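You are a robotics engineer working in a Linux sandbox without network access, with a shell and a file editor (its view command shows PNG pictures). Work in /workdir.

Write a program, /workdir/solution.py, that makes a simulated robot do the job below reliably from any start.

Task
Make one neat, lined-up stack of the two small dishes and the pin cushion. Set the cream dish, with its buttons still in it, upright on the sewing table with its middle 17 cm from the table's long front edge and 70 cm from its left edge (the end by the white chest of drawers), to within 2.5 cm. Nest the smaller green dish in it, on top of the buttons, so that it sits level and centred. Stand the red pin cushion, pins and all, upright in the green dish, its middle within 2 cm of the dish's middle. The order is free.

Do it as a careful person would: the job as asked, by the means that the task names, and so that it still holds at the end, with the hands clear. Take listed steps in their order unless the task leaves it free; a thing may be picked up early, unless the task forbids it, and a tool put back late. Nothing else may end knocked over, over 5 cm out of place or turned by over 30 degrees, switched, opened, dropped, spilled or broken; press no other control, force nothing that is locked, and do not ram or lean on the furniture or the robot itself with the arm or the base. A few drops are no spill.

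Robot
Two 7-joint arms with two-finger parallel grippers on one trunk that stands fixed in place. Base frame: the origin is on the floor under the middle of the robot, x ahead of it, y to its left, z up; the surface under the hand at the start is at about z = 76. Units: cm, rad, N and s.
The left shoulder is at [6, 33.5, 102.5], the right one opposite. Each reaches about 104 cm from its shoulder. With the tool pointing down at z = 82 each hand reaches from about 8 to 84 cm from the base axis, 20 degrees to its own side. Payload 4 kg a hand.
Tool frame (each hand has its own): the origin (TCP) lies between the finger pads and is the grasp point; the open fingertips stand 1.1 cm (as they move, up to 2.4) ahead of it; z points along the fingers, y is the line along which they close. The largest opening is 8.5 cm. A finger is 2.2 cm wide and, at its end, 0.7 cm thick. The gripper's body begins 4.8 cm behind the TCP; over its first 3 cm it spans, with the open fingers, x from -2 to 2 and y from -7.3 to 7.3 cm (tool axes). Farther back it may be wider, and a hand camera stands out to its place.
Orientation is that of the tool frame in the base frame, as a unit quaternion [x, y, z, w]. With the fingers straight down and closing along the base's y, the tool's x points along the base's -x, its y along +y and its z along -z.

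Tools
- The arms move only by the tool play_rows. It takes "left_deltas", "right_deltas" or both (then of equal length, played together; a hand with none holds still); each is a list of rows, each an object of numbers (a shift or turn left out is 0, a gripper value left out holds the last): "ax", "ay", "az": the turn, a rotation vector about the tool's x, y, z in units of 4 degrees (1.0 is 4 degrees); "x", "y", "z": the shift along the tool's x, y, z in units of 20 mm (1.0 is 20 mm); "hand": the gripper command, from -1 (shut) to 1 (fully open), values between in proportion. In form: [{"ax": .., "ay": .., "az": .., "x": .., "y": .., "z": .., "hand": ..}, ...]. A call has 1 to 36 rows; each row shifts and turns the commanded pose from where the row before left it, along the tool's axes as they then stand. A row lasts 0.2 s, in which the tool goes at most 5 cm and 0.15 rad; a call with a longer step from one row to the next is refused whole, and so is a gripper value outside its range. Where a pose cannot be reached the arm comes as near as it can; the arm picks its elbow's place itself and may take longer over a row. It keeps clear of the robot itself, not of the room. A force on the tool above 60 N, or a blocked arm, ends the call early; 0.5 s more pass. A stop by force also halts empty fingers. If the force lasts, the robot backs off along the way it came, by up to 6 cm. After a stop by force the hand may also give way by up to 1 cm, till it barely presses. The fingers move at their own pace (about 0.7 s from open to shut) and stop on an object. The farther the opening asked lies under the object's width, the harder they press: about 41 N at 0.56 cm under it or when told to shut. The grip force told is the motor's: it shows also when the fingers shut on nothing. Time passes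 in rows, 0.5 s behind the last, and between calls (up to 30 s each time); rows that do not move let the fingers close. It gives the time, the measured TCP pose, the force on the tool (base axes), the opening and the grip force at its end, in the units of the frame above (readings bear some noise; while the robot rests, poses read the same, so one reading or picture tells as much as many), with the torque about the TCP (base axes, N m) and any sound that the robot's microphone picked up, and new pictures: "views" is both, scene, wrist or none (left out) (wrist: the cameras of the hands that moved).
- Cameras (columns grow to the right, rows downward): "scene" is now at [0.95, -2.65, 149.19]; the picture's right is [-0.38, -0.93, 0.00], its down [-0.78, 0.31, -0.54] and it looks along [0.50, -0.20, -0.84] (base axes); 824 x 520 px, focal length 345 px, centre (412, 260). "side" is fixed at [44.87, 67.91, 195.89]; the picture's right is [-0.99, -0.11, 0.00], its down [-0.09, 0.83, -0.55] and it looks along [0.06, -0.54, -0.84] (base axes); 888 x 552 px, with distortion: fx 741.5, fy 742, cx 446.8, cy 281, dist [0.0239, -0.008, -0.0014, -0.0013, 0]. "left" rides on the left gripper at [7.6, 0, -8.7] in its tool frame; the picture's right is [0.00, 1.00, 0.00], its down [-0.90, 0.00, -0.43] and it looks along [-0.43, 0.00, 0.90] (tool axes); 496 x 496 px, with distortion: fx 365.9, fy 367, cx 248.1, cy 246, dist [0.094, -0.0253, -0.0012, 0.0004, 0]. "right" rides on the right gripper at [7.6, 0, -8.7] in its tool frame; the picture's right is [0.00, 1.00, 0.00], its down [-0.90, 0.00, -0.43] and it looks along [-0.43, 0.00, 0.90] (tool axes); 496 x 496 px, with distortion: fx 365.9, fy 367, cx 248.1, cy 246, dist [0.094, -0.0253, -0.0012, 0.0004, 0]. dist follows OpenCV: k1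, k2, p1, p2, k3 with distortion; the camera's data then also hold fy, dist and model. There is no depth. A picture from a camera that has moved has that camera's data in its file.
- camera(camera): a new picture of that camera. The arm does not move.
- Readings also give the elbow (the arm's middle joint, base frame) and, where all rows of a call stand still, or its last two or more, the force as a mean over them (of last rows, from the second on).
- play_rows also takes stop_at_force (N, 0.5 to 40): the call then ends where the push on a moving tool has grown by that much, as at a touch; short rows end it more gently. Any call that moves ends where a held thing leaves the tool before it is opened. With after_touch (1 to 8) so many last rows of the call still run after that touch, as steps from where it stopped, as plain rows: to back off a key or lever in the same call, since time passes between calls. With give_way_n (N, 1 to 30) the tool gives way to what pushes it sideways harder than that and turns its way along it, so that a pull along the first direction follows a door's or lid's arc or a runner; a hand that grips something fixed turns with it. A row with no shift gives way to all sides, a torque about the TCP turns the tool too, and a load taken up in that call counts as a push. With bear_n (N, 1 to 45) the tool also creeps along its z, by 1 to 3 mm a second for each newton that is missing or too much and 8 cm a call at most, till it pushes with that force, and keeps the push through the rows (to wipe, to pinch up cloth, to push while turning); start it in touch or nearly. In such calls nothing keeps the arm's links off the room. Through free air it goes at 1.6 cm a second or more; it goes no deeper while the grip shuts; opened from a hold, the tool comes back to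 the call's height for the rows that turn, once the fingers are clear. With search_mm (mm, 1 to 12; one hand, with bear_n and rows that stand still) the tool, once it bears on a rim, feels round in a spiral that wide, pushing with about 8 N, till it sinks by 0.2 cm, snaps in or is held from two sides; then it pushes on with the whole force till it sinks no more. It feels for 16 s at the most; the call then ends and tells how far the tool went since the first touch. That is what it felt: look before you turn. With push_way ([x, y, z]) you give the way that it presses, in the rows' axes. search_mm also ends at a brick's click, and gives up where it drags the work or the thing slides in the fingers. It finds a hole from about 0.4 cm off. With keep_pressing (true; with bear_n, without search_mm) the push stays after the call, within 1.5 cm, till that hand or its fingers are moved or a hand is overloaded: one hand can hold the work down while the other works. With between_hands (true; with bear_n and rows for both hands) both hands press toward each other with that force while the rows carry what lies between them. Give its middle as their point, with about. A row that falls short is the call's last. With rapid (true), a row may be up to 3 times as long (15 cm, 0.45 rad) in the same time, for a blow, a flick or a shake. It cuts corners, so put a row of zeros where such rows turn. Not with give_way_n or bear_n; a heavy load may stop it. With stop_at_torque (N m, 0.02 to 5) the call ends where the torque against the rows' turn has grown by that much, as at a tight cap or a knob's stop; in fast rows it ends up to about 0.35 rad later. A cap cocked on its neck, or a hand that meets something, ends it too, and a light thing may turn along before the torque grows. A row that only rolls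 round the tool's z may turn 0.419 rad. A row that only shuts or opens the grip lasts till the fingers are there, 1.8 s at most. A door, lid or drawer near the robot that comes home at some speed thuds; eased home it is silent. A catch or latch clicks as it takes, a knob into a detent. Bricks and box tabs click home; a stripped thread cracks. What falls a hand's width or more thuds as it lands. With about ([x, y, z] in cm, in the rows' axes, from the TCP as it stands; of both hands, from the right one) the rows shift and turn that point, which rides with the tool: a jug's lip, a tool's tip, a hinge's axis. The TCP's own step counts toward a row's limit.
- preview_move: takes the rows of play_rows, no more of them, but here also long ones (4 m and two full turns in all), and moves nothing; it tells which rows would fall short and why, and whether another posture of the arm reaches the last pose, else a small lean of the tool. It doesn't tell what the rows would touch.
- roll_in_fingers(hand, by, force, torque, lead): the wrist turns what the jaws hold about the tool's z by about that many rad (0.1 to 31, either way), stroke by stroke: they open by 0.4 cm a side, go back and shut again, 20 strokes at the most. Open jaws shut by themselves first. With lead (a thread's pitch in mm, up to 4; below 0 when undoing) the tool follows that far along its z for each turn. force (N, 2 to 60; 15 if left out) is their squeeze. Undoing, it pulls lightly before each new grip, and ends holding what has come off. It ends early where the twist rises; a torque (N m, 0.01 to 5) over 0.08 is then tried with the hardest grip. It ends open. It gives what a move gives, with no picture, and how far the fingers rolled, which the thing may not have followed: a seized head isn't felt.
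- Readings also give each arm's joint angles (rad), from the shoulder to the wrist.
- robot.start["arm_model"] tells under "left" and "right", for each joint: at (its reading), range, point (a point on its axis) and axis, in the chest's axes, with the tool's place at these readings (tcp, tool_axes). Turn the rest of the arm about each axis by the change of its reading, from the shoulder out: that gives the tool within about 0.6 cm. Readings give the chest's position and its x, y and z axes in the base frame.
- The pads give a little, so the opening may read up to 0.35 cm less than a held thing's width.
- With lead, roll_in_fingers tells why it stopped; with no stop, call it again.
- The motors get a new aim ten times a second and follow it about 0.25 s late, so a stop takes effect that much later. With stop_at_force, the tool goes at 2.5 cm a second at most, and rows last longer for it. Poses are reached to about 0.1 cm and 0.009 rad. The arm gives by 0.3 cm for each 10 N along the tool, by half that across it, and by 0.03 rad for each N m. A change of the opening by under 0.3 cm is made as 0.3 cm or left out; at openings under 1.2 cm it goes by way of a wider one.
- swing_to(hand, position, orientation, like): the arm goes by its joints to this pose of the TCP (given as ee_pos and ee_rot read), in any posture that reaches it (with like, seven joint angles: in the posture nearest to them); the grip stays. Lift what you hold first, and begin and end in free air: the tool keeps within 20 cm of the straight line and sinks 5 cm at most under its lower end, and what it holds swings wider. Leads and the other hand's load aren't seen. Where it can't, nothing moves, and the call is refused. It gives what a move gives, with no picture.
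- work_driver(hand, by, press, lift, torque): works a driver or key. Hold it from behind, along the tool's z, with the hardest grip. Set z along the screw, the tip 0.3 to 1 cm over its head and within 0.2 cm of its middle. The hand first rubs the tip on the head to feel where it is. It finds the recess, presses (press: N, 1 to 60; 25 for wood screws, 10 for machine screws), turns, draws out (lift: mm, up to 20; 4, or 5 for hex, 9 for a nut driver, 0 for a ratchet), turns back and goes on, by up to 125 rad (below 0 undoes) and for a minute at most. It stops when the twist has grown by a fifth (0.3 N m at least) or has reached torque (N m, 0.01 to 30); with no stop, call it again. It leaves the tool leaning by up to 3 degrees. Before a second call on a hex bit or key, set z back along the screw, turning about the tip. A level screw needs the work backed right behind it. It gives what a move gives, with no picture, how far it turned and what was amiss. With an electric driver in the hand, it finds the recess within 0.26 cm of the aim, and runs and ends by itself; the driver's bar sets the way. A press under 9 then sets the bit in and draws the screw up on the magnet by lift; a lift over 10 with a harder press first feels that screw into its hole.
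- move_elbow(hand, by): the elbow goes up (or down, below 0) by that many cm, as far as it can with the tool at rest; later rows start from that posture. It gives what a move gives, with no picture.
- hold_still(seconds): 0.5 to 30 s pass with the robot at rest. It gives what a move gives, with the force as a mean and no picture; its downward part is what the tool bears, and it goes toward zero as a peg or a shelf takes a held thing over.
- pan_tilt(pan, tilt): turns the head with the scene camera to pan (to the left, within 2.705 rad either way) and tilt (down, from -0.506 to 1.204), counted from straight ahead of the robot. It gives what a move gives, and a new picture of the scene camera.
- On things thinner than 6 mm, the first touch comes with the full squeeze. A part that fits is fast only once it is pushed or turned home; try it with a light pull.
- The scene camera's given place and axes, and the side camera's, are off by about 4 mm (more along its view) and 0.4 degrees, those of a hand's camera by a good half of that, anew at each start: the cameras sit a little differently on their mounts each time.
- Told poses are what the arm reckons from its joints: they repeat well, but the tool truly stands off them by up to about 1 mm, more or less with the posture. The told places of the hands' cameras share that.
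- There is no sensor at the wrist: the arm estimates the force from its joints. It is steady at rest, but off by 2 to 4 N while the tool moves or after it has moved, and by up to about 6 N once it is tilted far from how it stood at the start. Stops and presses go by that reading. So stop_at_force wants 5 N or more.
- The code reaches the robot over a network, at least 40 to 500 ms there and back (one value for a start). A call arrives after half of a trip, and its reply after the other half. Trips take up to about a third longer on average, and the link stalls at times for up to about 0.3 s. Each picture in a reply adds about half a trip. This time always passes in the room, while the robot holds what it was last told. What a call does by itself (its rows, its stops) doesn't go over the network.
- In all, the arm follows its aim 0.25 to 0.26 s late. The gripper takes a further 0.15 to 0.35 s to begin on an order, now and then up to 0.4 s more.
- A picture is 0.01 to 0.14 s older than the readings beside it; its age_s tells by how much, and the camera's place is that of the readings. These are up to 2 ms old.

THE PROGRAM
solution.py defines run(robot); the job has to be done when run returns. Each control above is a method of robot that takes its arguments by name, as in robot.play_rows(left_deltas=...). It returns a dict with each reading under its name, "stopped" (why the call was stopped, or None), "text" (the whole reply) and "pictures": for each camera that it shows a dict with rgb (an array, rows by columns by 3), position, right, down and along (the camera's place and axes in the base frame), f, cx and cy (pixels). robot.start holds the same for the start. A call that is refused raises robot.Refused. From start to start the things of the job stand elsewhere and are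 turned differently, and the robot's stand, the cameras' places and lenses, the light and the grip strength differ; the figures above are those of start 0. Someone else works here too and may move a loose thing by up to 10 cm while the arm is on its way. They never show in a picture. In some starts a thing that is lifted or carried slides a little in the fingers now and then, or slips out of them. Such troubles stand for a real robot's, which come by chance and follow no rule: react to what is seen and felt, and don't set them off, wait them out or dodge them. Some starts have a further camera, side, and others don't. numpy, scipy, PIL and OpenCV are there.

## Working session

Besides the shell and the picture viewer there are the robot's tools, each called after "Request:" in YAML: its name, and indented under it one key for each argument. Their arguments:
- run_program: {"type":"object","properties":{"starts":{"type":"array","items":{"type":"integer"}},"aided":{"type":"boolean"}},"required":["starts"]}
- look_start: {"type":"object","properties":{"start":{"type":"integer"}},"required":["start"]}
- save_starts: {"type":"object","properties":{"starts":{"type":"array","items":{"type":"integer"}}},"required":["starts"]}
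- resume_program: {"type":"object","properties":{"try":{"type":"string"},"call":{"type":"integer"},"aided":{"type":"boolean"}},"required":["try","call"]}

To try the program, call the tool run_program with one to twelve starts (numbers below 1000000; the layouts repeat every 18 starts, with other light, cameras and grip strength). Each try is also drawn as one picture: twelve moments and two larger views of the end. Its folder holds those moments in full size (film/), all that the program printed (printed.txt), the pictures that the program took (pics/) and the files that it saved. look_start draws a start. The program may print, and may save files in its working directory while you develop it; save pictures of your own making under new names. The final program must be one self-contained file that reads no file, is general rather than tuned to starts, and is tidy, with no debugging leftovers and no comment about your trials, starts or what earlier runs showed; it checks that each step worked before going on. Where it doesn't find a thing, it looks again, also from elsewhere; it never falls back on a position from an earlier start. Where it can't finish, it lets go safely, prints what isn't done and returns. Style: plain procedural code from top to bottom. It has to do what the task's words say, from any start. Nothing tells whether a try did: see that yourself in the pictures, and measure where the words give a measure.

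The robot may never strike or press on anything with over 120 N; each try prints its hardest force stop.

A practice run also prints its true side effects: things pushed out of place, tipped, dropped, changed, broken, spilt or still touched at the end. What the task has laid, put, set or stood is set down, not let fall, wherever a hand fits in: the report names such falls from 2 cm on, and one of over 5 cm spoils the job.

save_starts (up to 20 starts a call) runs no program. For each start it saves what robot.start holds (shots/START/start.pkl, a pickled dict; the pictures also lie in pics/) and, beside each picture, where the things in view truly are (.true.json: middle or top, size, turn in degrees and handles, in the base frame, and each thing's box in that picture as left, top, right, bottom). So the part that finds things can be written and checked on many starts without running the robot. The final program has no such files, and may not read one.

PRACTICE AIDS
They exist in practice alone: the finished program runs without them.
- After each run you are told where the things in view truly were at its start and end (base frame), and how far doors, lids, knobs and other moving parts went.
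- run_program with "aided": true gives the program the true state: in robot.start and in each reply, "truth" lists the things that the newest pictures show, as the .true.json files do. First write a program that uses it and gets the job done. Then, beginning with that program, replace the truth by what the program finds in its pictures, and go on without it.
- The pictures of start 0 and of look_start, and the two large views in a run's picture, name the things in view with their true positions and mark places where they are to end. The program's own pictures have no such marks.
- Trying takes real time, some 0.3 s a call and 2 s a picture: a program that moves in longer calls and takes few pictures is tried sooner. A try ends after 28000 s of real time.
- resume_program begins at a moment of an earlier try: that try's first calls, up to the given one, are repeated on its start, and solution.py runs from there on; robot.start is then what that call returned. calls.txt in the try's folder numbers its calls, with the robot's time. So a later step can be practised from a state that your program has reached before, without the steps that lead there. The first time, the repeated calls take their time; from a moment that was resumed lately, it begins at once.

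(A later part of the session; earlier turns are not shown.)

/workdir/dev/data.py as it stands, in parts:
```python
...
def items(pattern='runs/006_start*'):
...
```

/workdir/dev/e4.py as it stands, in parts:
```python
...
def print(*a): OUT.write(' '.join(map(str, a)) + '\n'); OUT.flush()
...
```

```bash
cd /workdir && cat dev/base.py dev/e4.py dev/geo.py dev/data.py dev/kin.py dev/showtag.py
```

```text
import pickle
import cv2
import numpy as np
from scipy.spatial.transform import Rotation as Rot

def unit(v):
    v = np.asarray(v, float)
    return v / np.linalg.norm(v)

def frame(z, y):
    z = unit(z); y = unit(np.asarray(y, float) - np.dot(y, z) * z)
    return np.column_stack([np.cross(y, z), y, z])

def pose(r, hand):
    return np.array(r[hand + '_ee_pos'], float), Rot.from_quat(r[hand + '_ee_rot']).as_matrix()

def rows_between(p0, R0, p1, R1, step=4.0, turn=0.13):
    rv = Rot.from_matrix(R0.T @ R1).as_rotvec()
    n = max(1, int(np.ceil(max(np.linalg.norm(p1 - p0) / step, np.linalg.norm(rv) / turn))))
    rows = []
    for i in range(n):
        R = R0 @ Rot.from_rotvec(rv * i / n).as_matrix()
        d = R.T @ (p1 - p0) / n / 2.0
        a = np.degrees(rv / n) / 4.0
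        rows.append(dict(x=float(d[0]), y=float(d[1]), z=float(d[2]), ax=float(a[0]), ay=float(a[1]), az=float(a[2])))
    return rows

S = {}
LOG = []
def note(r, tag=''):
    if 'left_ee_pos' in r: S['r'] = r
    if r.get('pictures'):
        LOG.append((tag, r))
        pass
    return r

def move(robot, hand, p, R, step=4.0, grip=None, views=None, tag='', **kw):
    p0, R0 = pose(S['r'], hand)
    rows = rows_between(p0, R0, np.array(p, float), R, step)
    if grip is not None:
        rows[0]['hand'] = grip
    while rows:
        part, rows = rows[:36], rows[36:]
        k = dict(kw)
        if views and not rows: k['views'] = views
        r = note(robot.play_rows(**{hand + '_deltas': part}, **k), tag)
        if r['stopped']: break
    p1, R1 = pose(r, hand)
    print(tag, hand, 'to', np.round(p, 2), 'err', np.round(p1 - p, 2), 'rot', round(np.degrees(Rot.from_matrix(R1.T @ R).magnitude()), 2), 'F', r[hand + '_contact_force'], 'gap', r[hand + '_finger_gap'], r[hand + '_gripper_force'], r['stopped'], 'q', r[hand + '_joint angles'], 't', r['clock'])
    return r

def aim(tilt, yaw, roll=0):
    """tool leaning forward by tilt (deg) toward heading yaw, rolled round its z."""
    return (Rot.from_euler('z', yaw, degrees=True) * Rot.from_euler('y', 180 - tilt, degrees=True) * Rot.from_euler('z', roll, degrees=True)).as_matrix()

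CAM = np.array([7.6, 0, -8.7]); LOOK = unit([-0.4295, 0, 0.9031])
def view_pose(target, dist, R):
    return np.array(target, float) - R @ LOOK * dist - R @ CAM

def snap(robot, cam, tag=''):
    return note(robot.camera(camera=cam), tag)
UP = np.array([0, 0, 1.0])
OUT = open('trace.txt', 'w')
def print(*a): OUT.write(' '.join(map(str, a)) + '\n'); OUT.flush()
def head(yaw): return np.array([np.cos(np.radians(yaw)), np.sin(np.radians(yaw)), 0])
def cmd(gap): return float(np.clip(gap / 8.5 * 2 - 1, -1, 1))
T = {}
def truth(robot, cam, tag):
    r = snap(robot, cam, tag)
    r['state'] = {k: v for k, v in S['r'].items() if k not in ('pictures', 'truth', 'text', 'state')}
    for t in r['truth']:
        if t['name'] in ('button dish', 'pin dish', 'pin cushion'):
            T[t['name']] = np.array(t['centre']); k = (t['name'], str(t['centre']), t['tilt'])
            if k not in S: S[k] = 1; print('   T', tag, t['name'], t['centre'], t['yaw'], t['tilt'])
def grip(robot, hand, gap):
    r = note(robot.play_rows(**{hand + '_deltas': [dict(hand=cmd(gap))]}))
    print('grip', gap, r[hand + '_finger_gap'], r[hand + '_gripper_force'], r[hand + '_contact_force'], r['stopped'])
def pinch(c, yaw, lean, r_mid, z_rim, depth, roll):
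    R = aim(lean, yaw, roll)
    return np.array([c[0], c[1], z_rim]) - head(yaw) * r_mid + R[:, 2] * (depth - 2.4), R
def swing(robot, hand, p, R, like):
    r = note(robot.swing_to(hand=hand, position=[float(v) for v in p], orientation=[float(v) for v in Rot.from_matrix(R).as_quat()], like=like))
    print('swing', r[hand + '_ee_pos'], r[hand + '_joint angles'], r['clock'])
def held(hand):
    return S['r'][hand + '_gripper_force'] > 2 and S['r'][hand + '_finger_gap'] > 0.25 and 'left the' not in str(S['r']['stopped'])
def carry(robot, hand, way, tag):
    for k, (p, R, step) in enumerate(way):
        r = move(robot, hand, p, R, step=step)
        truth(robot, hand, tag + ' held')
        if r['stopped'] or not held(hand):
            print('LOST', r['text']); return False
    return True
def fetch(robot, hand, name, geo, gap, yaw, roll):
    for back, g in [(20, 8.5), (10, 8.5), (3, gap)]:
        for _ in range(3):
            c = T[name]
            p, R = pinch(c, yaw, *geo, roll)
            move(robot, hand, p - R[:, 2] * back, R, grip=cmd(g)); truth(robot, hand, name + ' back%d' % back)
            if np.linalg.norm(c - T[name]) < 0.3: break
            print('MOVED')
    move(robot, hand, p, R, stop_at_force=8); truth(robot, hand, name + ' at')
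    grip(robot, hand, 0)
    return p, R
def leave(robot, hand, gap, tag):
    grip(robot, hand, gap)
    p, R = pose(S['r'], hand)
    move(robot, hand, p - R[:, 2] * 3, R, step=0.4)
    move(robot, hand, p - R[:, 2] * 11, R, step=2, grip=1); truth(robot, hand, tag + ' left')
CREAM = (23, 5.85, 79.65, 2.0); GREEN = (33, 4.85, 78.15, 1.3)
def run(robot):
    note(robot.start, 'start')
    goal = np.array([t for t in robot.start['truth'] if t['name'] == 'sewing table'][0]['top']) + [4.5, 40, 0]
    swing(robot, 'left', [28, 50, 108], aim(0, 0, -90), [-0.6, 0.0, 0, 1.8, 0, 1.3, 2.1])
    swing(robot, 'right', [28, -50, 108], aim(0, 0, 90), [-0.6, 0.0, 0, 1.8, 0, 1.3, 2.1])
    note(robot.pan_tilt(pan=0.45, tilt=0.95), 'scene corner')
    truth(robot, 'left', 'corner A')
    note(robot.pan_tilt(pan=0.0, tilt=0.85), 'scene things')
    move(robot, 'left', [40, 55, 102], aim(0, 0, -90)); truth(robot, 'left', 'corner B')
    for _ in range(3):
        p, R = fetch(robot, 'left', 'button dish', CREAM, 2.0, -10, -90)
        q, Q = pinch(goal, -30, *CREAM, -90)
        ok = carry(robot, 'left', [(p + UP * 2, R, 0.5), ((p + q) / 2 + UP * 2, aim(23, -20, -90), 2), (q + UP * 2, Q, 2)], 'cream')
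        if ok: move(robot, 'left', q, Q, step=0.3, stop_at_force=6)
        leave(robot, 'left', 1.8, 'cream')
        if ok: break
    move(robot, 'left', [28, 50, 108], aim(0, 0, -90))
    q, Q = pinch(T['button dish'], 45, *GREEN, 90)
    move(robot, 'right', q - Q[:, 2] * 13, Q); truth(robot, 'right', 'cream check')
    for _ in range(3):
        p, R = fetch(robot, 'right', 'pin dish', GREEN, 1.5, -10, 90)
        q, Q = pinch(T['button dish'], 45, *GREEN, 90)
        ok = carry(robot, 'right', [(p + UP * 2, R, 0.5), (q + UP * 2 + [13, -5, 0], Q, 2), (q + UP * 4.5 + [11, -4, 0], Q, 2), (q + UP * 4.5, Q, 2)], 'green')
        if ok: move(robot, 'right', q + UP * 2.9 + head(45) * 0.3, Q, step=0.3, stop_at_force=6)
        leave(robot, 'right', 1.0, 'green')
        if ok: break
    note(robot.pan_tilt(pan=0.0, tilt=0.85), 'scene nested')
    move(robot, 'right', pose(S['r'], 'right')[0] + UP * 12, pose(S['r'], 'right')[1])
    swing(robot, 'right', goal + [15, -4, 27], aim(62, -20, 180), [1.0, 0.6, 0.0, 1.8, -1.8, -1.1, 0.9])
    for _ in range(3):
        R = aim(62, -40, 180)
        for back, up in [(16, 14), (13, 7), (8, 1)]:
            for _ in range(3):
                P = T['pin cushion']
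                p = np.array([P[0], P[1], 78.6]) - R[:, 2] * 0.7
                move(robot, 'right', p - head(-40) * back + UP * up, R); truth(robot, 'right', 'cushion back%d' % back)
                if np.linalg.norm(P - T['pin cushion']) < 0.3: break
                print('MOVED')
        move(robot, 'right', p - head(-40) * 6, R)
        move(robot, 'right', p, R, stop_at_force=6); truth(robot, 'right', 'cushion at')
        grip(robot, 'right', 6.2); truth(robot, 'right', 'cushion gripped')
        G = T['pin dish']
        def at(c, z, yaw): return np.array([c[0], c[1], z]) - aim(62, yaw, 180)[:, 2] * 0.7, aim(62, yaw, 180), 2
        ok = carry(robot, 'right', [(p + UP * 1.7, R, 0.5), (p + UP * 1.7 - head(-40) * 14, R, 1.5), at(goal + [18, 2, 0], 80.3, 15), at(goal + [12, 0, 0], 80.3, 75), at(goal + [11, 0, 0], 83.3, 75), at(G, 83.3, 95)], 'cushion')
        if ok: move(robot, 'right', *at(G, 80.3, 95)[:2], step=0.3, stop_at_force=6)
        grip(robot, 'right', 7.6)
        p, R = pose(S['r'], 'right')
        move(robot, 'right', p - R[:, 2] * 6, R, step=0.5)
        move(robot, 'right', p - R[:, 2] * 10 + UP * 3, R, step=2, grip=1); truth(robot, 'right', 'cushion left')
        move(robot, 'right', p - R[:, 2] * 12 + UP * 10, R, step=2); truth(robot, 'right', 'cushion left high')
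        if ok: break
    note(robot.pan_tilt(pan=0.0, tilt=0.85), 'scene end')
import pickle, cv2, numpy as np
def project(p, X):
    X=np.asarray(X,float); d=X-p['position']
    z=d@p['along']; x=d@p['right']/z; y=d@p['down']/z
    if 'dist' in p:
        k1,k2,p1,p2,k3=p['dist']; r2=x*x+y*y; k=1+r2*(k1+r2*(k2+r2*k3))
        x,y=x*k+2*p1*x*y+p2*(r2+2*x*x), y*k+p1*(r2+2*y*y)+2*p2*x*y
    return np.stack([p['cx']+p['f']*x,p['cy']+p.get('fy',p['f'])*y],-1)
def ray(p,uv):
    K=np.array([[p['f'],0,p['cx']],[0,p.get('fy',p['f']),p['cy']],[0,0,1]])
    xy=cv2.undistortPoints(np.array(uv,float).reshape(-1,1,2),K,np.array(p.get('dist',np.zeros(5)),float)).reshape(-1,2)
    d=xy[:,:1]*p['right']+xy[:,1:]*p['down']+p['along']
    return d/np.linalg.norm(d,axis=1,keepdims=True)
def hit(p,uv,z):
    d=ray(p,uv); return p['position']+d*((z-p['position'][2])/d[:,2:])
def tri(obs):
    A=np.zeros((3,3));b=np.zeros(3)
    for p,uv in obs:
        d=ray(p,uv)[0]; M=np.eye(3)-np.outer(d,d); A+=M; b+=M@p['position']
    X=np.linalg.solve(A,b)
    return X.round(2),[np.round(project(p,X)-uv,1) for p,uv in obs]
def circ(c,r,z,n=90):
    a=np.linspace(0,2*np.pi,n); return np.stack([c[0]+r*np.cos(a),c[1]+r*np.sin(a),np.full(n,z)],-1)
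def zoom(p,X,half,curves=(),size=740,gamma=0.6,flip=True):
    u,v=project(p,X); k=size/2/half
    im=cv2.warpAffine(p['rgb'][:,:,::-1],np.array([[k,0,size/2-k*u],[0,k,size/2-k*v]]),(size,size),flags=cv2.INTER_CUBIC)
    im=(255*(im/255.)**gamma).astype(np.uint8)
    for c,col in curves:
        for q in (project(p,c)-[u,v])*k+size/2:
            cv2.circle(im,(int(q[0]),int(q[1])),1,col,-1)
    return cv2.rotate(im,cv2.ROTATE_180) if flip else im
def pic(L,k): return list(L[k][1]['pictures'].values())[0]
import pickle, glob, numpy as np
def items(pattern='runs/006_start*'):
    for d in sorted(glob.glob(pattern)):
        try: L=pickle.load(open(d+'/log.pkl','rb'))
        except Exception: continue
        for k,(tag,r) in enumerate(L):
            T={t['name']:t for t in r.get('truth',[])}
            for cam,p in r['pictures'].items():
                yield d[5:],k,tag,cam,p,T,r
import pickle, numpy as np
from scipy.spatial.transform import Rotation as Rot
from scipy.optimize import least_squares
exec(open('/workdir/dev/base.py').read())
s0=pickle.load(open('/workdir/shots/0/start.pkl','rb'))
CH=np.array(s0['chest position'])
def fk(hand,q,joints=False):
    m=s0['arm_model'][hand]
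    R=np.eye(3); t=np.zeros(3); pts=[]
    for i in range(7):
        p=np.array(m['point'][i]); a=unit(m['axis'][i])
        pts.append(R@p+t+CH)
        Ri=Rot.from_rotvec(a*(q[i]-m['at'][i])).as_matrix()
        t=t+R@(p-Ri@p); R=R@Ri
    P=R@np.array(m['tcp'])+t+CH; RR=R@np.array(m['tool_axes']).T
    return (P,RR,pts) if joints else (P,RR)
def ik(hand,p,R,q0=None):
    m=s0['arm_model'][hand]; q0=np.array(m['at'] if q0 is None else q0)
    rg=np.array(m['range'])
    def f(q):
        P,RR=fk(hand,q)
        return np.r_[P-p,30*Rot.from_matrix(RR.T@R).as_rotvec(),0.03*(q-q0)]
    o=least_squares(f,np.clip(q0,rg[:,0]+1e-3,rg[:,1]-1e-3),bounds=(rg[:,0],rg[:,1]))
    return o.x,np.linalg.norm(o.fun[:6])
import pickle, cv2, numpy as np, sys, glob
out,cols,w=sys.argv[1],int(sys.argv[2]),int(sys.argv[3]); tags=sys.argv[4].split(',')
ims=[]
for d in sys.argv[5:]:
  L=pickle.load(open(d+'/log.pkl','rb'))
  for k,(tag,r) in enumerate(L):
    if tag not in tags and str(k) not in tags: continue
    for c,p in r['pictures'].items():
        im=p['rgb'][:,:,::-1].copy()
        im=cv2.resize(im,None,fx=w/im.shape[1],fy=w/im.shape[1],interpolation=cv2.INTER_AREA)
        cv2.putText(im,f'{d[9:]} {k} {tag}',(5,14),0,0.45,(0,255,255),1)
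        ims.append(im)
h=max(i.shape[0] for i in ims)
rows=(len(ims)+cols-1)//cols
M=np.zeros((rows*h,cols*w,3),np.uint8)
for k,im in enumerate(ims):
    M[k//cols*h:k//cols*h+im.shape[0],k%cols*w:k%cols*w+im.shape[1]]=im
cv2.imwrite(out,M)
```

View /workdir/start0/pics/000_scene.png

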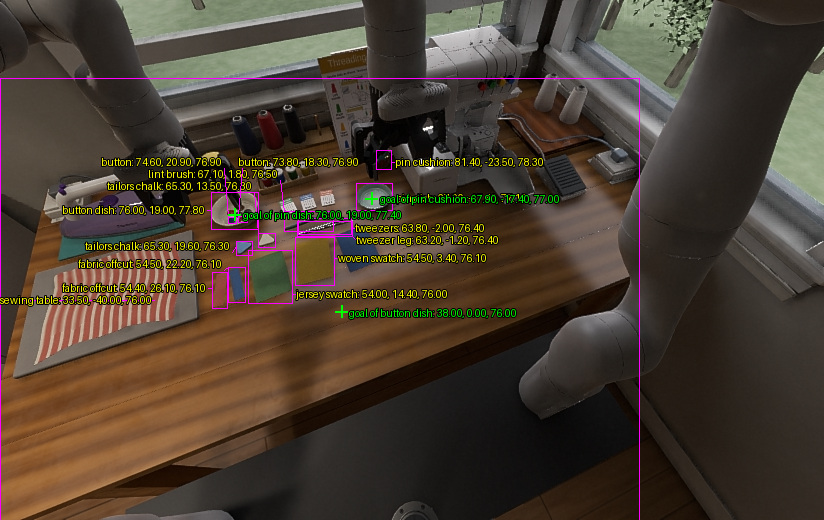

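```bash
cd /workdir && python dev/showtag.py v/a.png 3 560 "scene corner,corner A,corner B" runs/006_start1 runs/006_start2 runs/006_start3 && python dev/showtag.py v/b.png 2 824 "scene things" runs/006_start1 runs/006_start2 runs/006_start3 runs/006_start4
```

```text
(no output)
```

View /workdir/v/a.png

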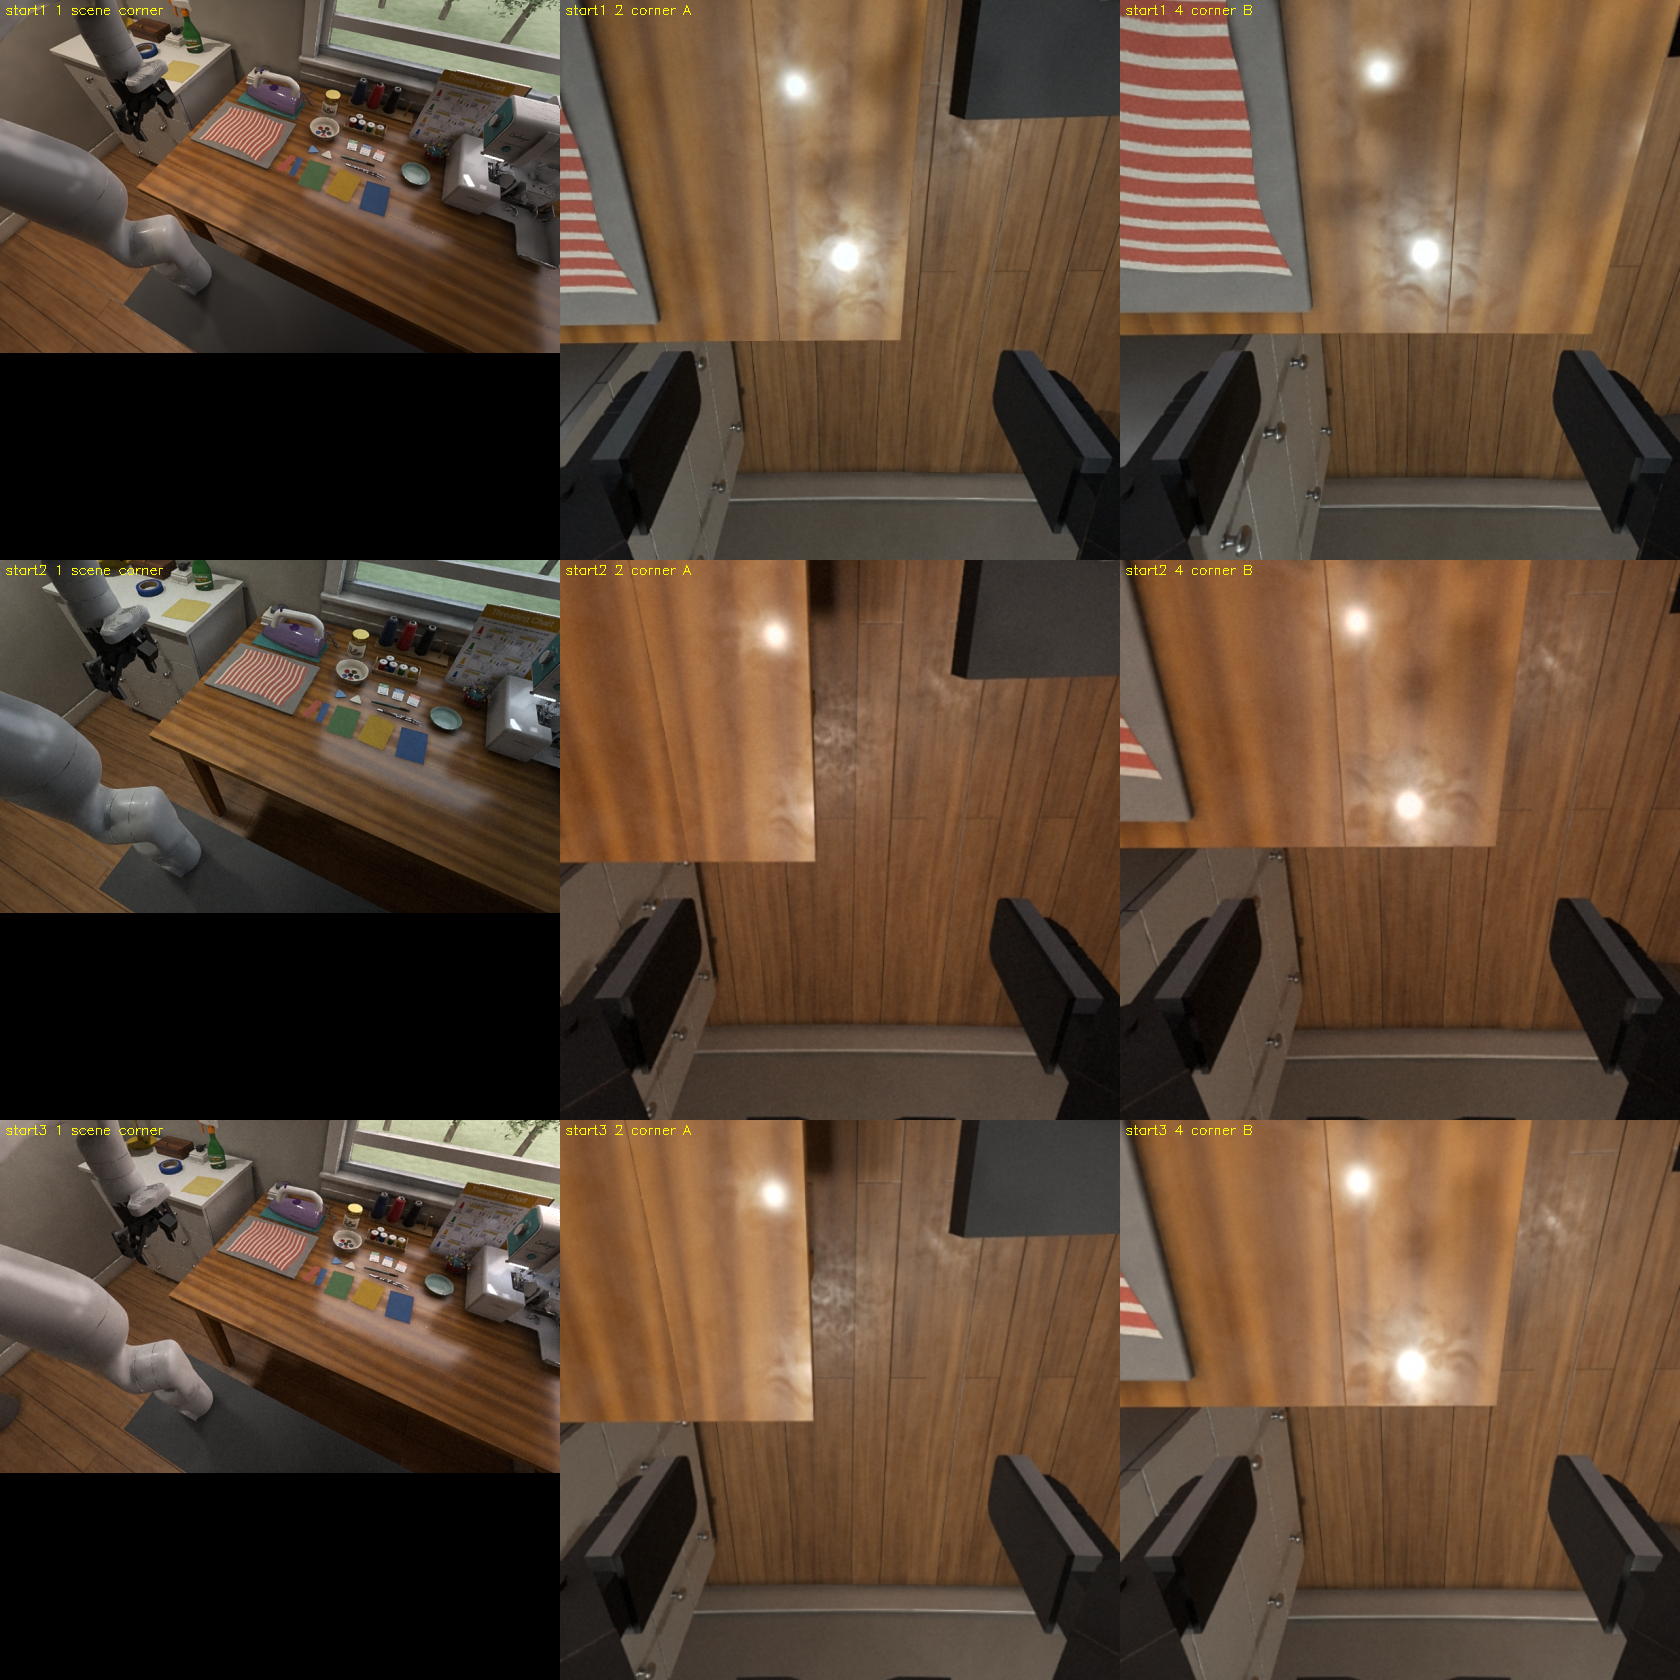

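View /workdir/v/b.png

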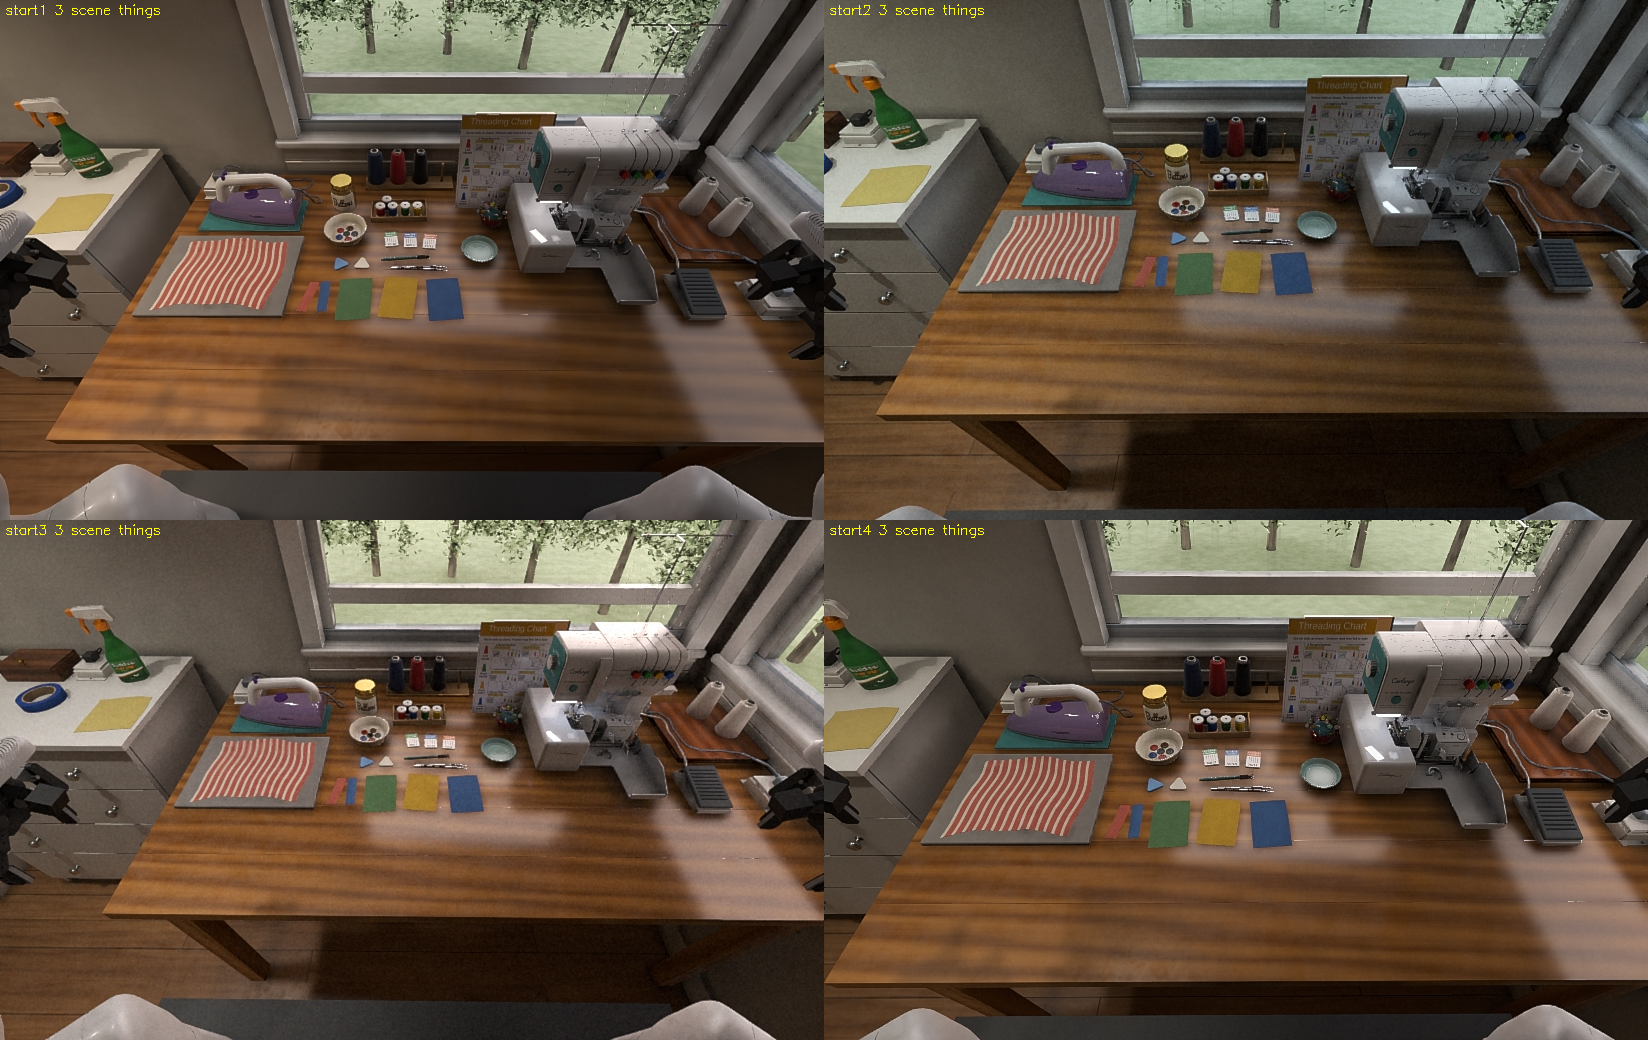

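```bash
cd /workdir && python dev/showtag.py v/a.png 5 380 "button dish back10,button dish at,cream left,pin dish back10,green left,cushion back13,cushion back8,cushion gripped,cushion left,cushion left high" runs/006_start2 runs/006_start6
```

```text
(no output)
```

View /workdir/v/a.png

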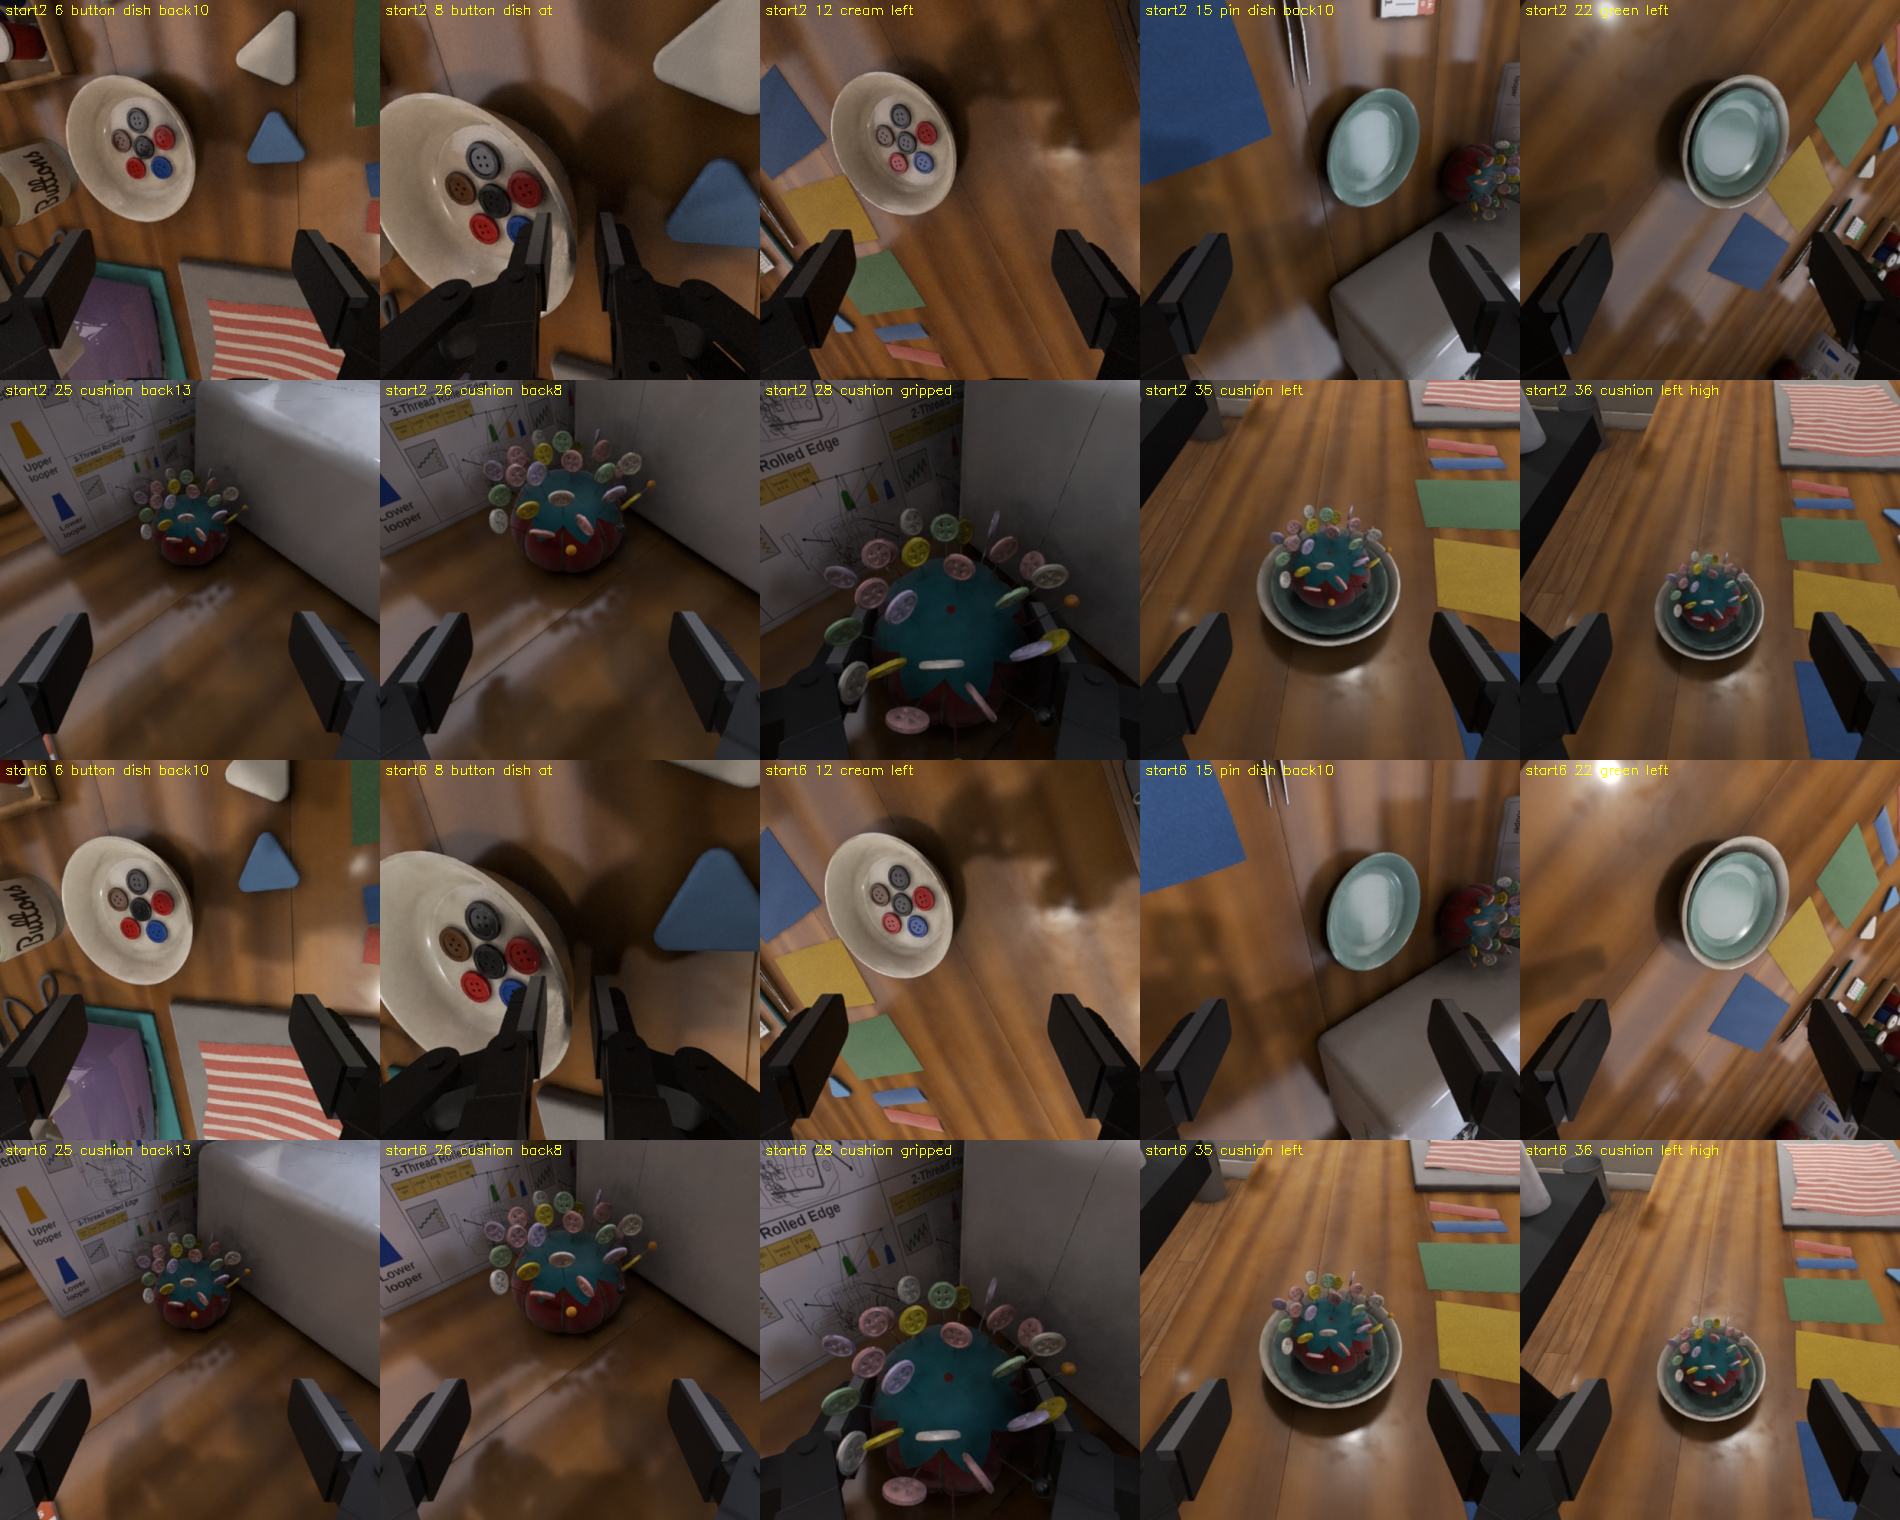

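```bash
cd /workdir && mkdir -p src && cat > src/a_head.py <<'EOF'
"""Stack the cream dish, the green dish and the pin cushion on the sewing table.

Lengths are in cm and angles in degrees, in the robot's base frame, unless noted.
"""
import cv2
import numpy as np
from scipy.optimize import least_squares
from scipy.spatial.transform import Rotation

UP = np.array([0.0, 0.0, 1.0])
TABLE_Z = 76.0
FROM_FRONT, FROM_LEFT = 17.0, 70.0

# radius, height: of the rim's outer edge. lean: of the wall, from upright.
# contrast: the mix of brightness, redness and yellowness that sets the dish off.
CREAM = dict(name='cream dish', radius=5.95, height=3.6, lean=23.0, contrast=(1.0, -1.0, -1.0), redness=(-0.08, 0.25))
GREEN = dict(name='green dish', radius=4.95, height=2.1, lean=33.0, contrast=(0.6, -2.5, -0.5), redness=(-0.45, 0.05))
CUSHION_AXES = np.array([3.4, 3.4, 2.25])


def unit(vector):
    vector = np.asarray(vector, float)
    return vector / np.linalg.norm(vector, axis=-1, keepdims=True)


def way(heading):
    """Level unit vector(s) with this heading."""
    angle = np.radians(heading)
    return np.stack([np.cos(angle), np.sin(angle), 0.0 * angle], -1)


def bearing(vector):
    return np.degrees(np.arctan2(vector[1], vector[0]))


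def at_height(point, z):
    return np.array([point[0], point[1], z])


def apart(a, b):
    """Level distance between two points."""
    return float(np.hypot(a[0] - b[0], a[1] - b[1]))


def angle_between(a, b):
    return float(np.degrees(np.arccos(np.clip(unit(a) @ unit(b), -1.0, 1.0))))
EOF
cat > src/b_see.py <<'EOF'


# ---------------------------------------------------------------- pictures

def prepare(picture):
    """Add log-colour layers to a picture: brightness, redness and yellowness."""
    logs = np.log(cv2.GaussianBlur(picture['rgb'].astype(np.float32), (0, 0), 0.8) + 4.0)
    layers = np.dstack([logs.mean(axis=2), logs[..., 0] - logs[..., 1], logs[..., 1] - logs[..., 2]])
    return dict(picture, layers=layers, position=np.array(picture['position'], float))


def project(picture, points):
    """Pixels of base-frame points; points far out of view land outside the picture."""
    offset = points - picture['position']
    depth = np.maximum(offset @ picture['along'], 1e-3)
    x, y = offset @ picture['right'] / depth, offset @ picture['down'] / depth
    k1, k2, p1, p2, k3 = picture.get('dist', (0.0,) * 5)
    r2 = np.minimum(x * x + y * y, 2.0)
    gain = 1 + r2 * (k1 + r2 * (k2 + r2 * k3))
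    u = x * gain + 2 * p1 * x * y + p2 * (r2 + 2 * x * x)
    v = y * gain + 2 * p2 * x * y + p1 * (r2 + 2 * y * y)
    pixels = np.stack([picture['cx'] + picture['f'] * u, picture['cy'] + picture.get('fy', picture['f']) * v], -1)
    return np.clip(pixels, -1e4, 1e4)


def sample(picture, points):
    """The layers at a two-dimensional array of base-frame points; NaN out of view."""
    pixels = project(picture, points).astype(np.float32)
    return cv2.remap(picture['layers'], pixels, None, cv2.INTER_LINEAR,
                     borderMode=cv2.BORDER_CONSTANT, borderValue=(np.nan,) * 3)


def level_grid(middle, reach, step, z):
    """Points of a level rectangle; rows run along x, columns along y."""
    reach = np.broadcast_to(reach, 2)
    xs = middle[0] + np.arange(-reach[0], reach[0] + step / 2, step)
    ys = middle[1] + np.arange(-reach[1], reach[1] + step / 2, step)
    x, y = np.meshgrid(xs, ys, indexing='ij')
    return np.dstack([x, y, np.full_like(x, z)])


def ramp(value, low, high):
    """0 at low, 1 at high, level beyond both."""
    return np.nan_to_num(np.clip((value - low) / (high - low), 0.0, 1.0))


# ---------------------------------------------------------------- the table

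def edge_evidence(picture, origin, inward, lengths, offsets, width):
    """How well a wooden top ends at each offset (columns) along a line (rows), 0 to 1."""
    along = np.cross(UP, inward)
    points = origin + lengths[:, None, None] * along + offsets[None, :, None] * inward
    inner, outer = sample(picture, points + width * inward), sample(picture, points - width * inward)
    step = inner - outer
    change = np.maximum(step[..., 0], step[..., 1] + step[..., 2])
    return ramp(change, 0.02, 0.25) * ramp(inner[..., 1] + inner[..., 2], 0.1, 0.3)


def best_offset(evidence, offsets):
    """The middle of the strongest ridge of evidence, and its strength."""
    strength = evidence.mean(axis=0)
    peak = int(np.argmax(strength))
    near = np.abs(offsets - offsets[peak]) < 1.0
    weights = np.maximum(strength - 0.7 * strength[peak], 0.0) * near + 1e-9 * near
    return float(offsets @ weights / weights.sum()), float(strength[peak])


def find_corner(picture):
    """From afar: the table's front left corner and the heading square to its front edge."""
    origin, offsets = UP * TABLE_Z, np.arange(10.0, 50.0, 0.2)
    lengths = np.arange(-20.0, 50.0, 1.0)
    fits = [best_offset(edge_evidence(picture, origin, way(heading), lengths, offsets, 0.4), offsets) + (heading,)
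            for heading in np.arange(-15.0, 15.1, 0.5)]
    distance, strength, heading = max(fits, key=lambda fit: fit[1])
    if strength < 0.6:
        return None
    origin = origin + distance * way(heading)

    # The corner lies where the front edge ends and the left edge begins.
    lengths = np.arange(40.0, 100.0, 0.2)
    front = edge_evidence(picture, origin, way(heading), lengths, np.linspace(-0.4, 0.4, 5), 0.4).max(axis=1)
    ends = np.convolve(front, np.r_[-np.ones(25), np.ones(25)] / 25, 'same')
    left = edge_evidence(picture, origin, way(heading - 90), np.arange(1.0, 40.0, 0.5), -lengths, 0.5)
    length, strength = best_offset((left + ends) / 2, lengths)
    if strength < 0.3:
        return None
    return origin + length * way(heading + 90), heading


def find_edge(picture, near, inward, half_length):
    """From close by: the point of a table edge that lies abreast of near."""
    offsets = np.arange(-4.0, 4.0, 0.05)
    lengths = np.arange(-half_length, half_length, 0.2)
    offset, strength = best_offset(edge_evidence(picture, near, inward, lengths, offsets, 0.25), offsets)
    return near + offset * inward if strength > 0.4 else None


# ---------------------------------------------------------------- the dishes

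def rim_spokes(normal, count=72):
    first = unit(np.cross([0.0, 1.0, 0.0], normal))
    angles = np.linspace(0, 2 * np.pi, count, endpoint=False)[:, None]
    return np.cos(angles) * first + np.sin(angles) * np.cross(normal, first)


def search_rim(picture, dish, middle, reach, z):
    """The best level ring of the dish's size and colour at height z: its centre and score."""
    step, radius = 0.25, dish['radius']
    grid = level_grid(middle, np.add(reach, radius), step, z)
    layers = sample(picture, grid)
    shade = cv2.GaussianBlur(layers @ np.float32(dish['contrast']), (0, 0), 0.8)
    slopes = np.nan_to_num(np.gradient(shade, step))
    slopes /= np.hypot(*slopes) + 0.15

    spots = level_grid((0.0, 0.0), radius + 1.0, step, 0.0)
    distance = np.maximum(np.linalg.norm(spots, axis=2), 1e-6)
    ring = np.exp(-0.5 * ((distance - radius) / 0.2) ** 2)
    score = sum(cv2.filter2D(slopes[i], -1, -spots[..., i] / distance * ring / ring.sum(),
                             borderType=cv2.BORDER_CONSTANT) for i in range(2))
    wall = (distance > radius - 1.2) & (distance < radius - 0.2)
    low, high = dish['redness']
    coloured = np.float32((layers[..., 1] > low) & (layers[..., 1] < high))
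    score = score * cv2.filter2D(coloured, -1, wall / wall.sum(), borderType=cv2.BORDER_CONSTANT)
    best = np.unravel_index(np.argmax(score), score.shape)
    return grid[best], float(score[best])


def rim_edges(picture, dish, centre, normal, width):
    """Along each spoke, the sharpest fall in contrast within width of the rim."""
    spokes = rim_spokes(normal)
    offsets = np.arange(-width - 0.12, width + 0.121, 0.03)
    points = centre + spokes[:, None] * (dish['radius'] + offsets)[None, :, None]
    layers = sample(picture, points)
    shade = layers @ np.float32(dish['contrast'])
    fall = np.nan_to_num(shade[:, :-8] - shade[:, 8:])
    fall = fall * np.exp(-0.5 * (offsets[4:-4] / (1.2 * width)) ** 2)
    index = np.argmax(fall, axis=1)
    rows = np.arange(len(spokes))
    inner = layers[rows, index]
    low, high = dish['redness']
    good = (fall[rows, index] > 0.06) & (inner[:, 1] > low) & (inner[:, 1] < high + 0.1)
    return points[rows, index + 4][good], len(spokes)


def rim_misses(pose, rays, eye, radius):
    """How far outside the rim the rays meet its plane; pose is a centre and two slopes."""
    normal = np.array([pose[3], pose[4], 1.0])
    hits = eye + rays * ((pose[:3] - eye) @ normal / (rays @ normal))[:, None]
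    return np.linalg.norm(hits - pose[:3], axis=1) - radius


def fit_rim(picture, dish, centre, normal=UP, free=True):
    """Fit the rim from a first guess: its centre, its normal and the share of it that was seen.

    Unless free, the rim keeps the guess's height and slope.
    """
    guess = np.r_[centre, normal[:2] / normal[2]]
    stiffness = np.array([0.01, 0.01, 0.03, 0.2, 0.2]) if free else np.array([0.01, 0.01, 30.0, 100.0, 100.0])
    pose, eye, share = guess, picture['position'], 0.0
    for width in (0.9, 0.6, 0.4, 0.25, 0.25):
        edges, count = rim_edges(picture, dish, pose[:3], unit([pose[3], pose[4], 1.0]), width)
        if len(edges) < 12:
            return dict(centre=centre, normal=normal, share=0.0)
        rays = edges - eye
        pose = least_squares(lambda p: np.r_[rim_misses(p, rays, eye, dish['radius']), stiffness * (p - guess)],
                             pose, loss='cauchy', f_scale=width / 4).x
        tolerance = 0.05 + 0.0015 * np.linalg.norm(pose[:3] - eye)
        share = np.sum(np.abs(rim_misses(pose, rays, eye, dish['radius'])) < tolerance) / count
    return dict(centre=pose[:3], normal=unit([pose[3], pose[4], 1.0]), share=float(share))
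EOF
cat > dev/load.py <<'EOF'
import sys, glob
sys.path.insert(0,'/workdir/dev')
from data import items
for _f in sorted(glob.glob('/workdir/src/[abc]_*.py')): exec(open(_f).read())
np.set_printoptions(precision=2, suppress=True, linewidth=200)
EOF
cat > dev/t_table.py <<'EOF'
exec(open('/workdir/dev/load.py').read())
import time,itertools
for run,G in itertools.groupby(items(),key=lambda t:t[0]):
    G=[g for g in G if g[2] in ('start','scene corner','scene things','corner A','corner B')]
    C=np.array(G[0][5]['sewing table']['top'])+[-12.5,110,0]
    out=[]
    for _,k,tag,cam,p,T,r in G[1:]:
        if tag=='start': continue
        p=prepare(p)
        if cam=='scene':
            t=time.time(); f=find_corner(p)
            out.append((tag,None if f is None else (f[0]-C)[:2],f and f[1],round(time.time()-t,2)))
        else:
            e=find_edge(p,C+[9,2,0],way(-90),7); f=find_edge(p,C+[1.5,-12,0],way(0),7)
            out.append((tag,None if f is None else round(f[0]-C[0],2),None if e is None else round(e[1]-C[1],2)))
    print(run,C[:2],*[' '.join(map(str,o)) for o in out],sep=' | ')
EOF
python dev/t_table.py; python - <<'EOF'
import sys; sys.path.insert(0,'/workdir/dev')
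from data import items
import os; os.chdir('/workdir')
for run,k,tag,cam,p,T,r in items('runs/006_start7'):
    if tag=='green held': print(T['pin dish']); 
EOF
```

```text
006_start1 | [21. 70.] | scene corner [0.71 1.15] -0.5 0.31 | corner A -1.3 -0.04 | scene things [0.92 0.89] -0.5 0.22 | corner B -0.06 -0.03
006_start2 | [31. 65.] | scene corner [-0.21  0.47] -0.5 0.17 | corner A -0.04 -0.35 | scene things [-0.32  0.7 ] -0.5 0.14 | corner B 0.0 -0.32
006_start3 | [31. 65.] | scene corner [ 0.04 -0.69] -1.0 0.25 | corner A -0.09 -0.25 | scene things [-0.19 -0.22] -1.0 0.33 | corner B -0.01 -0.32
006_start4 | [21. 70.] | scene corner [0.73 1.04] -0.5 0.14 | corner A -1.37 -0.21 | scene things [1.03 0.68] -0.5 0.13 | corner B 0.36 -0.17
006_start6 | [31. 65.] | scene corner [0.51 0.85] -1.0 0.13 | corner A 0.1 -0.21 | scene things [0.7  1.11] -1.0 0.12 | corner B 0.04 -0.13
006_start7 | [21. 75.] | scene corner [-1.15  0.6 ] 0.0 0.12 | corner A -0.22 0.02 | scene things [-0.57 -7.89] -0.5 0.13 | corner B -0.39 0.16
{'name': 'pin dish', 'centre': [69.5, -7.8, 79.2], 'size': [10.0, 9.8, 2.2], 'yaw': -91.0, 'tilt': 1, 'foot_top_z': [78.0, 80.4]}
{'name': 'pin dish', 'centre': [63.7, -5.1, 77.5], 'size': [10.0, 9.8, 2.2], 'yaw': -78.0, 'tilt': 6, 'foot_top_z': [75.7, 79.2]}
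{'name': 'pin dish', 'centre': [63.7, -4.9, 79.5], 'size': [10.0, 9.8, 2.2], 'yaw': -76.0, 'tilt': 5, 'foot_top_z': [77.7, 81.2]}
{'name': 'pin dish', 'centre': [50.9, -0.3, 79.4], 'size': [10.0, 9.8, 2.2], 'yaw': -21.0, 'tilt': 5, 'foot_top_z': [77.7, 81.1]}
{'name': 'pin dish', 'centre': [49.0, 0.8, 82.0], 'size': [10.0, 9.8, 2.2], 'yaw': -21.0, 'tilt': 6, 'foot_top_z': [80.2, 83.8]}
{'name': 'pin dish', 'centre': [38.1, 4.7, 81.9], 'size': [10.0, 9.8, 2.2], 'yaw': -20.0, 'tilt': 5, 'foot_top_z': [80.1, 83.6]}
```

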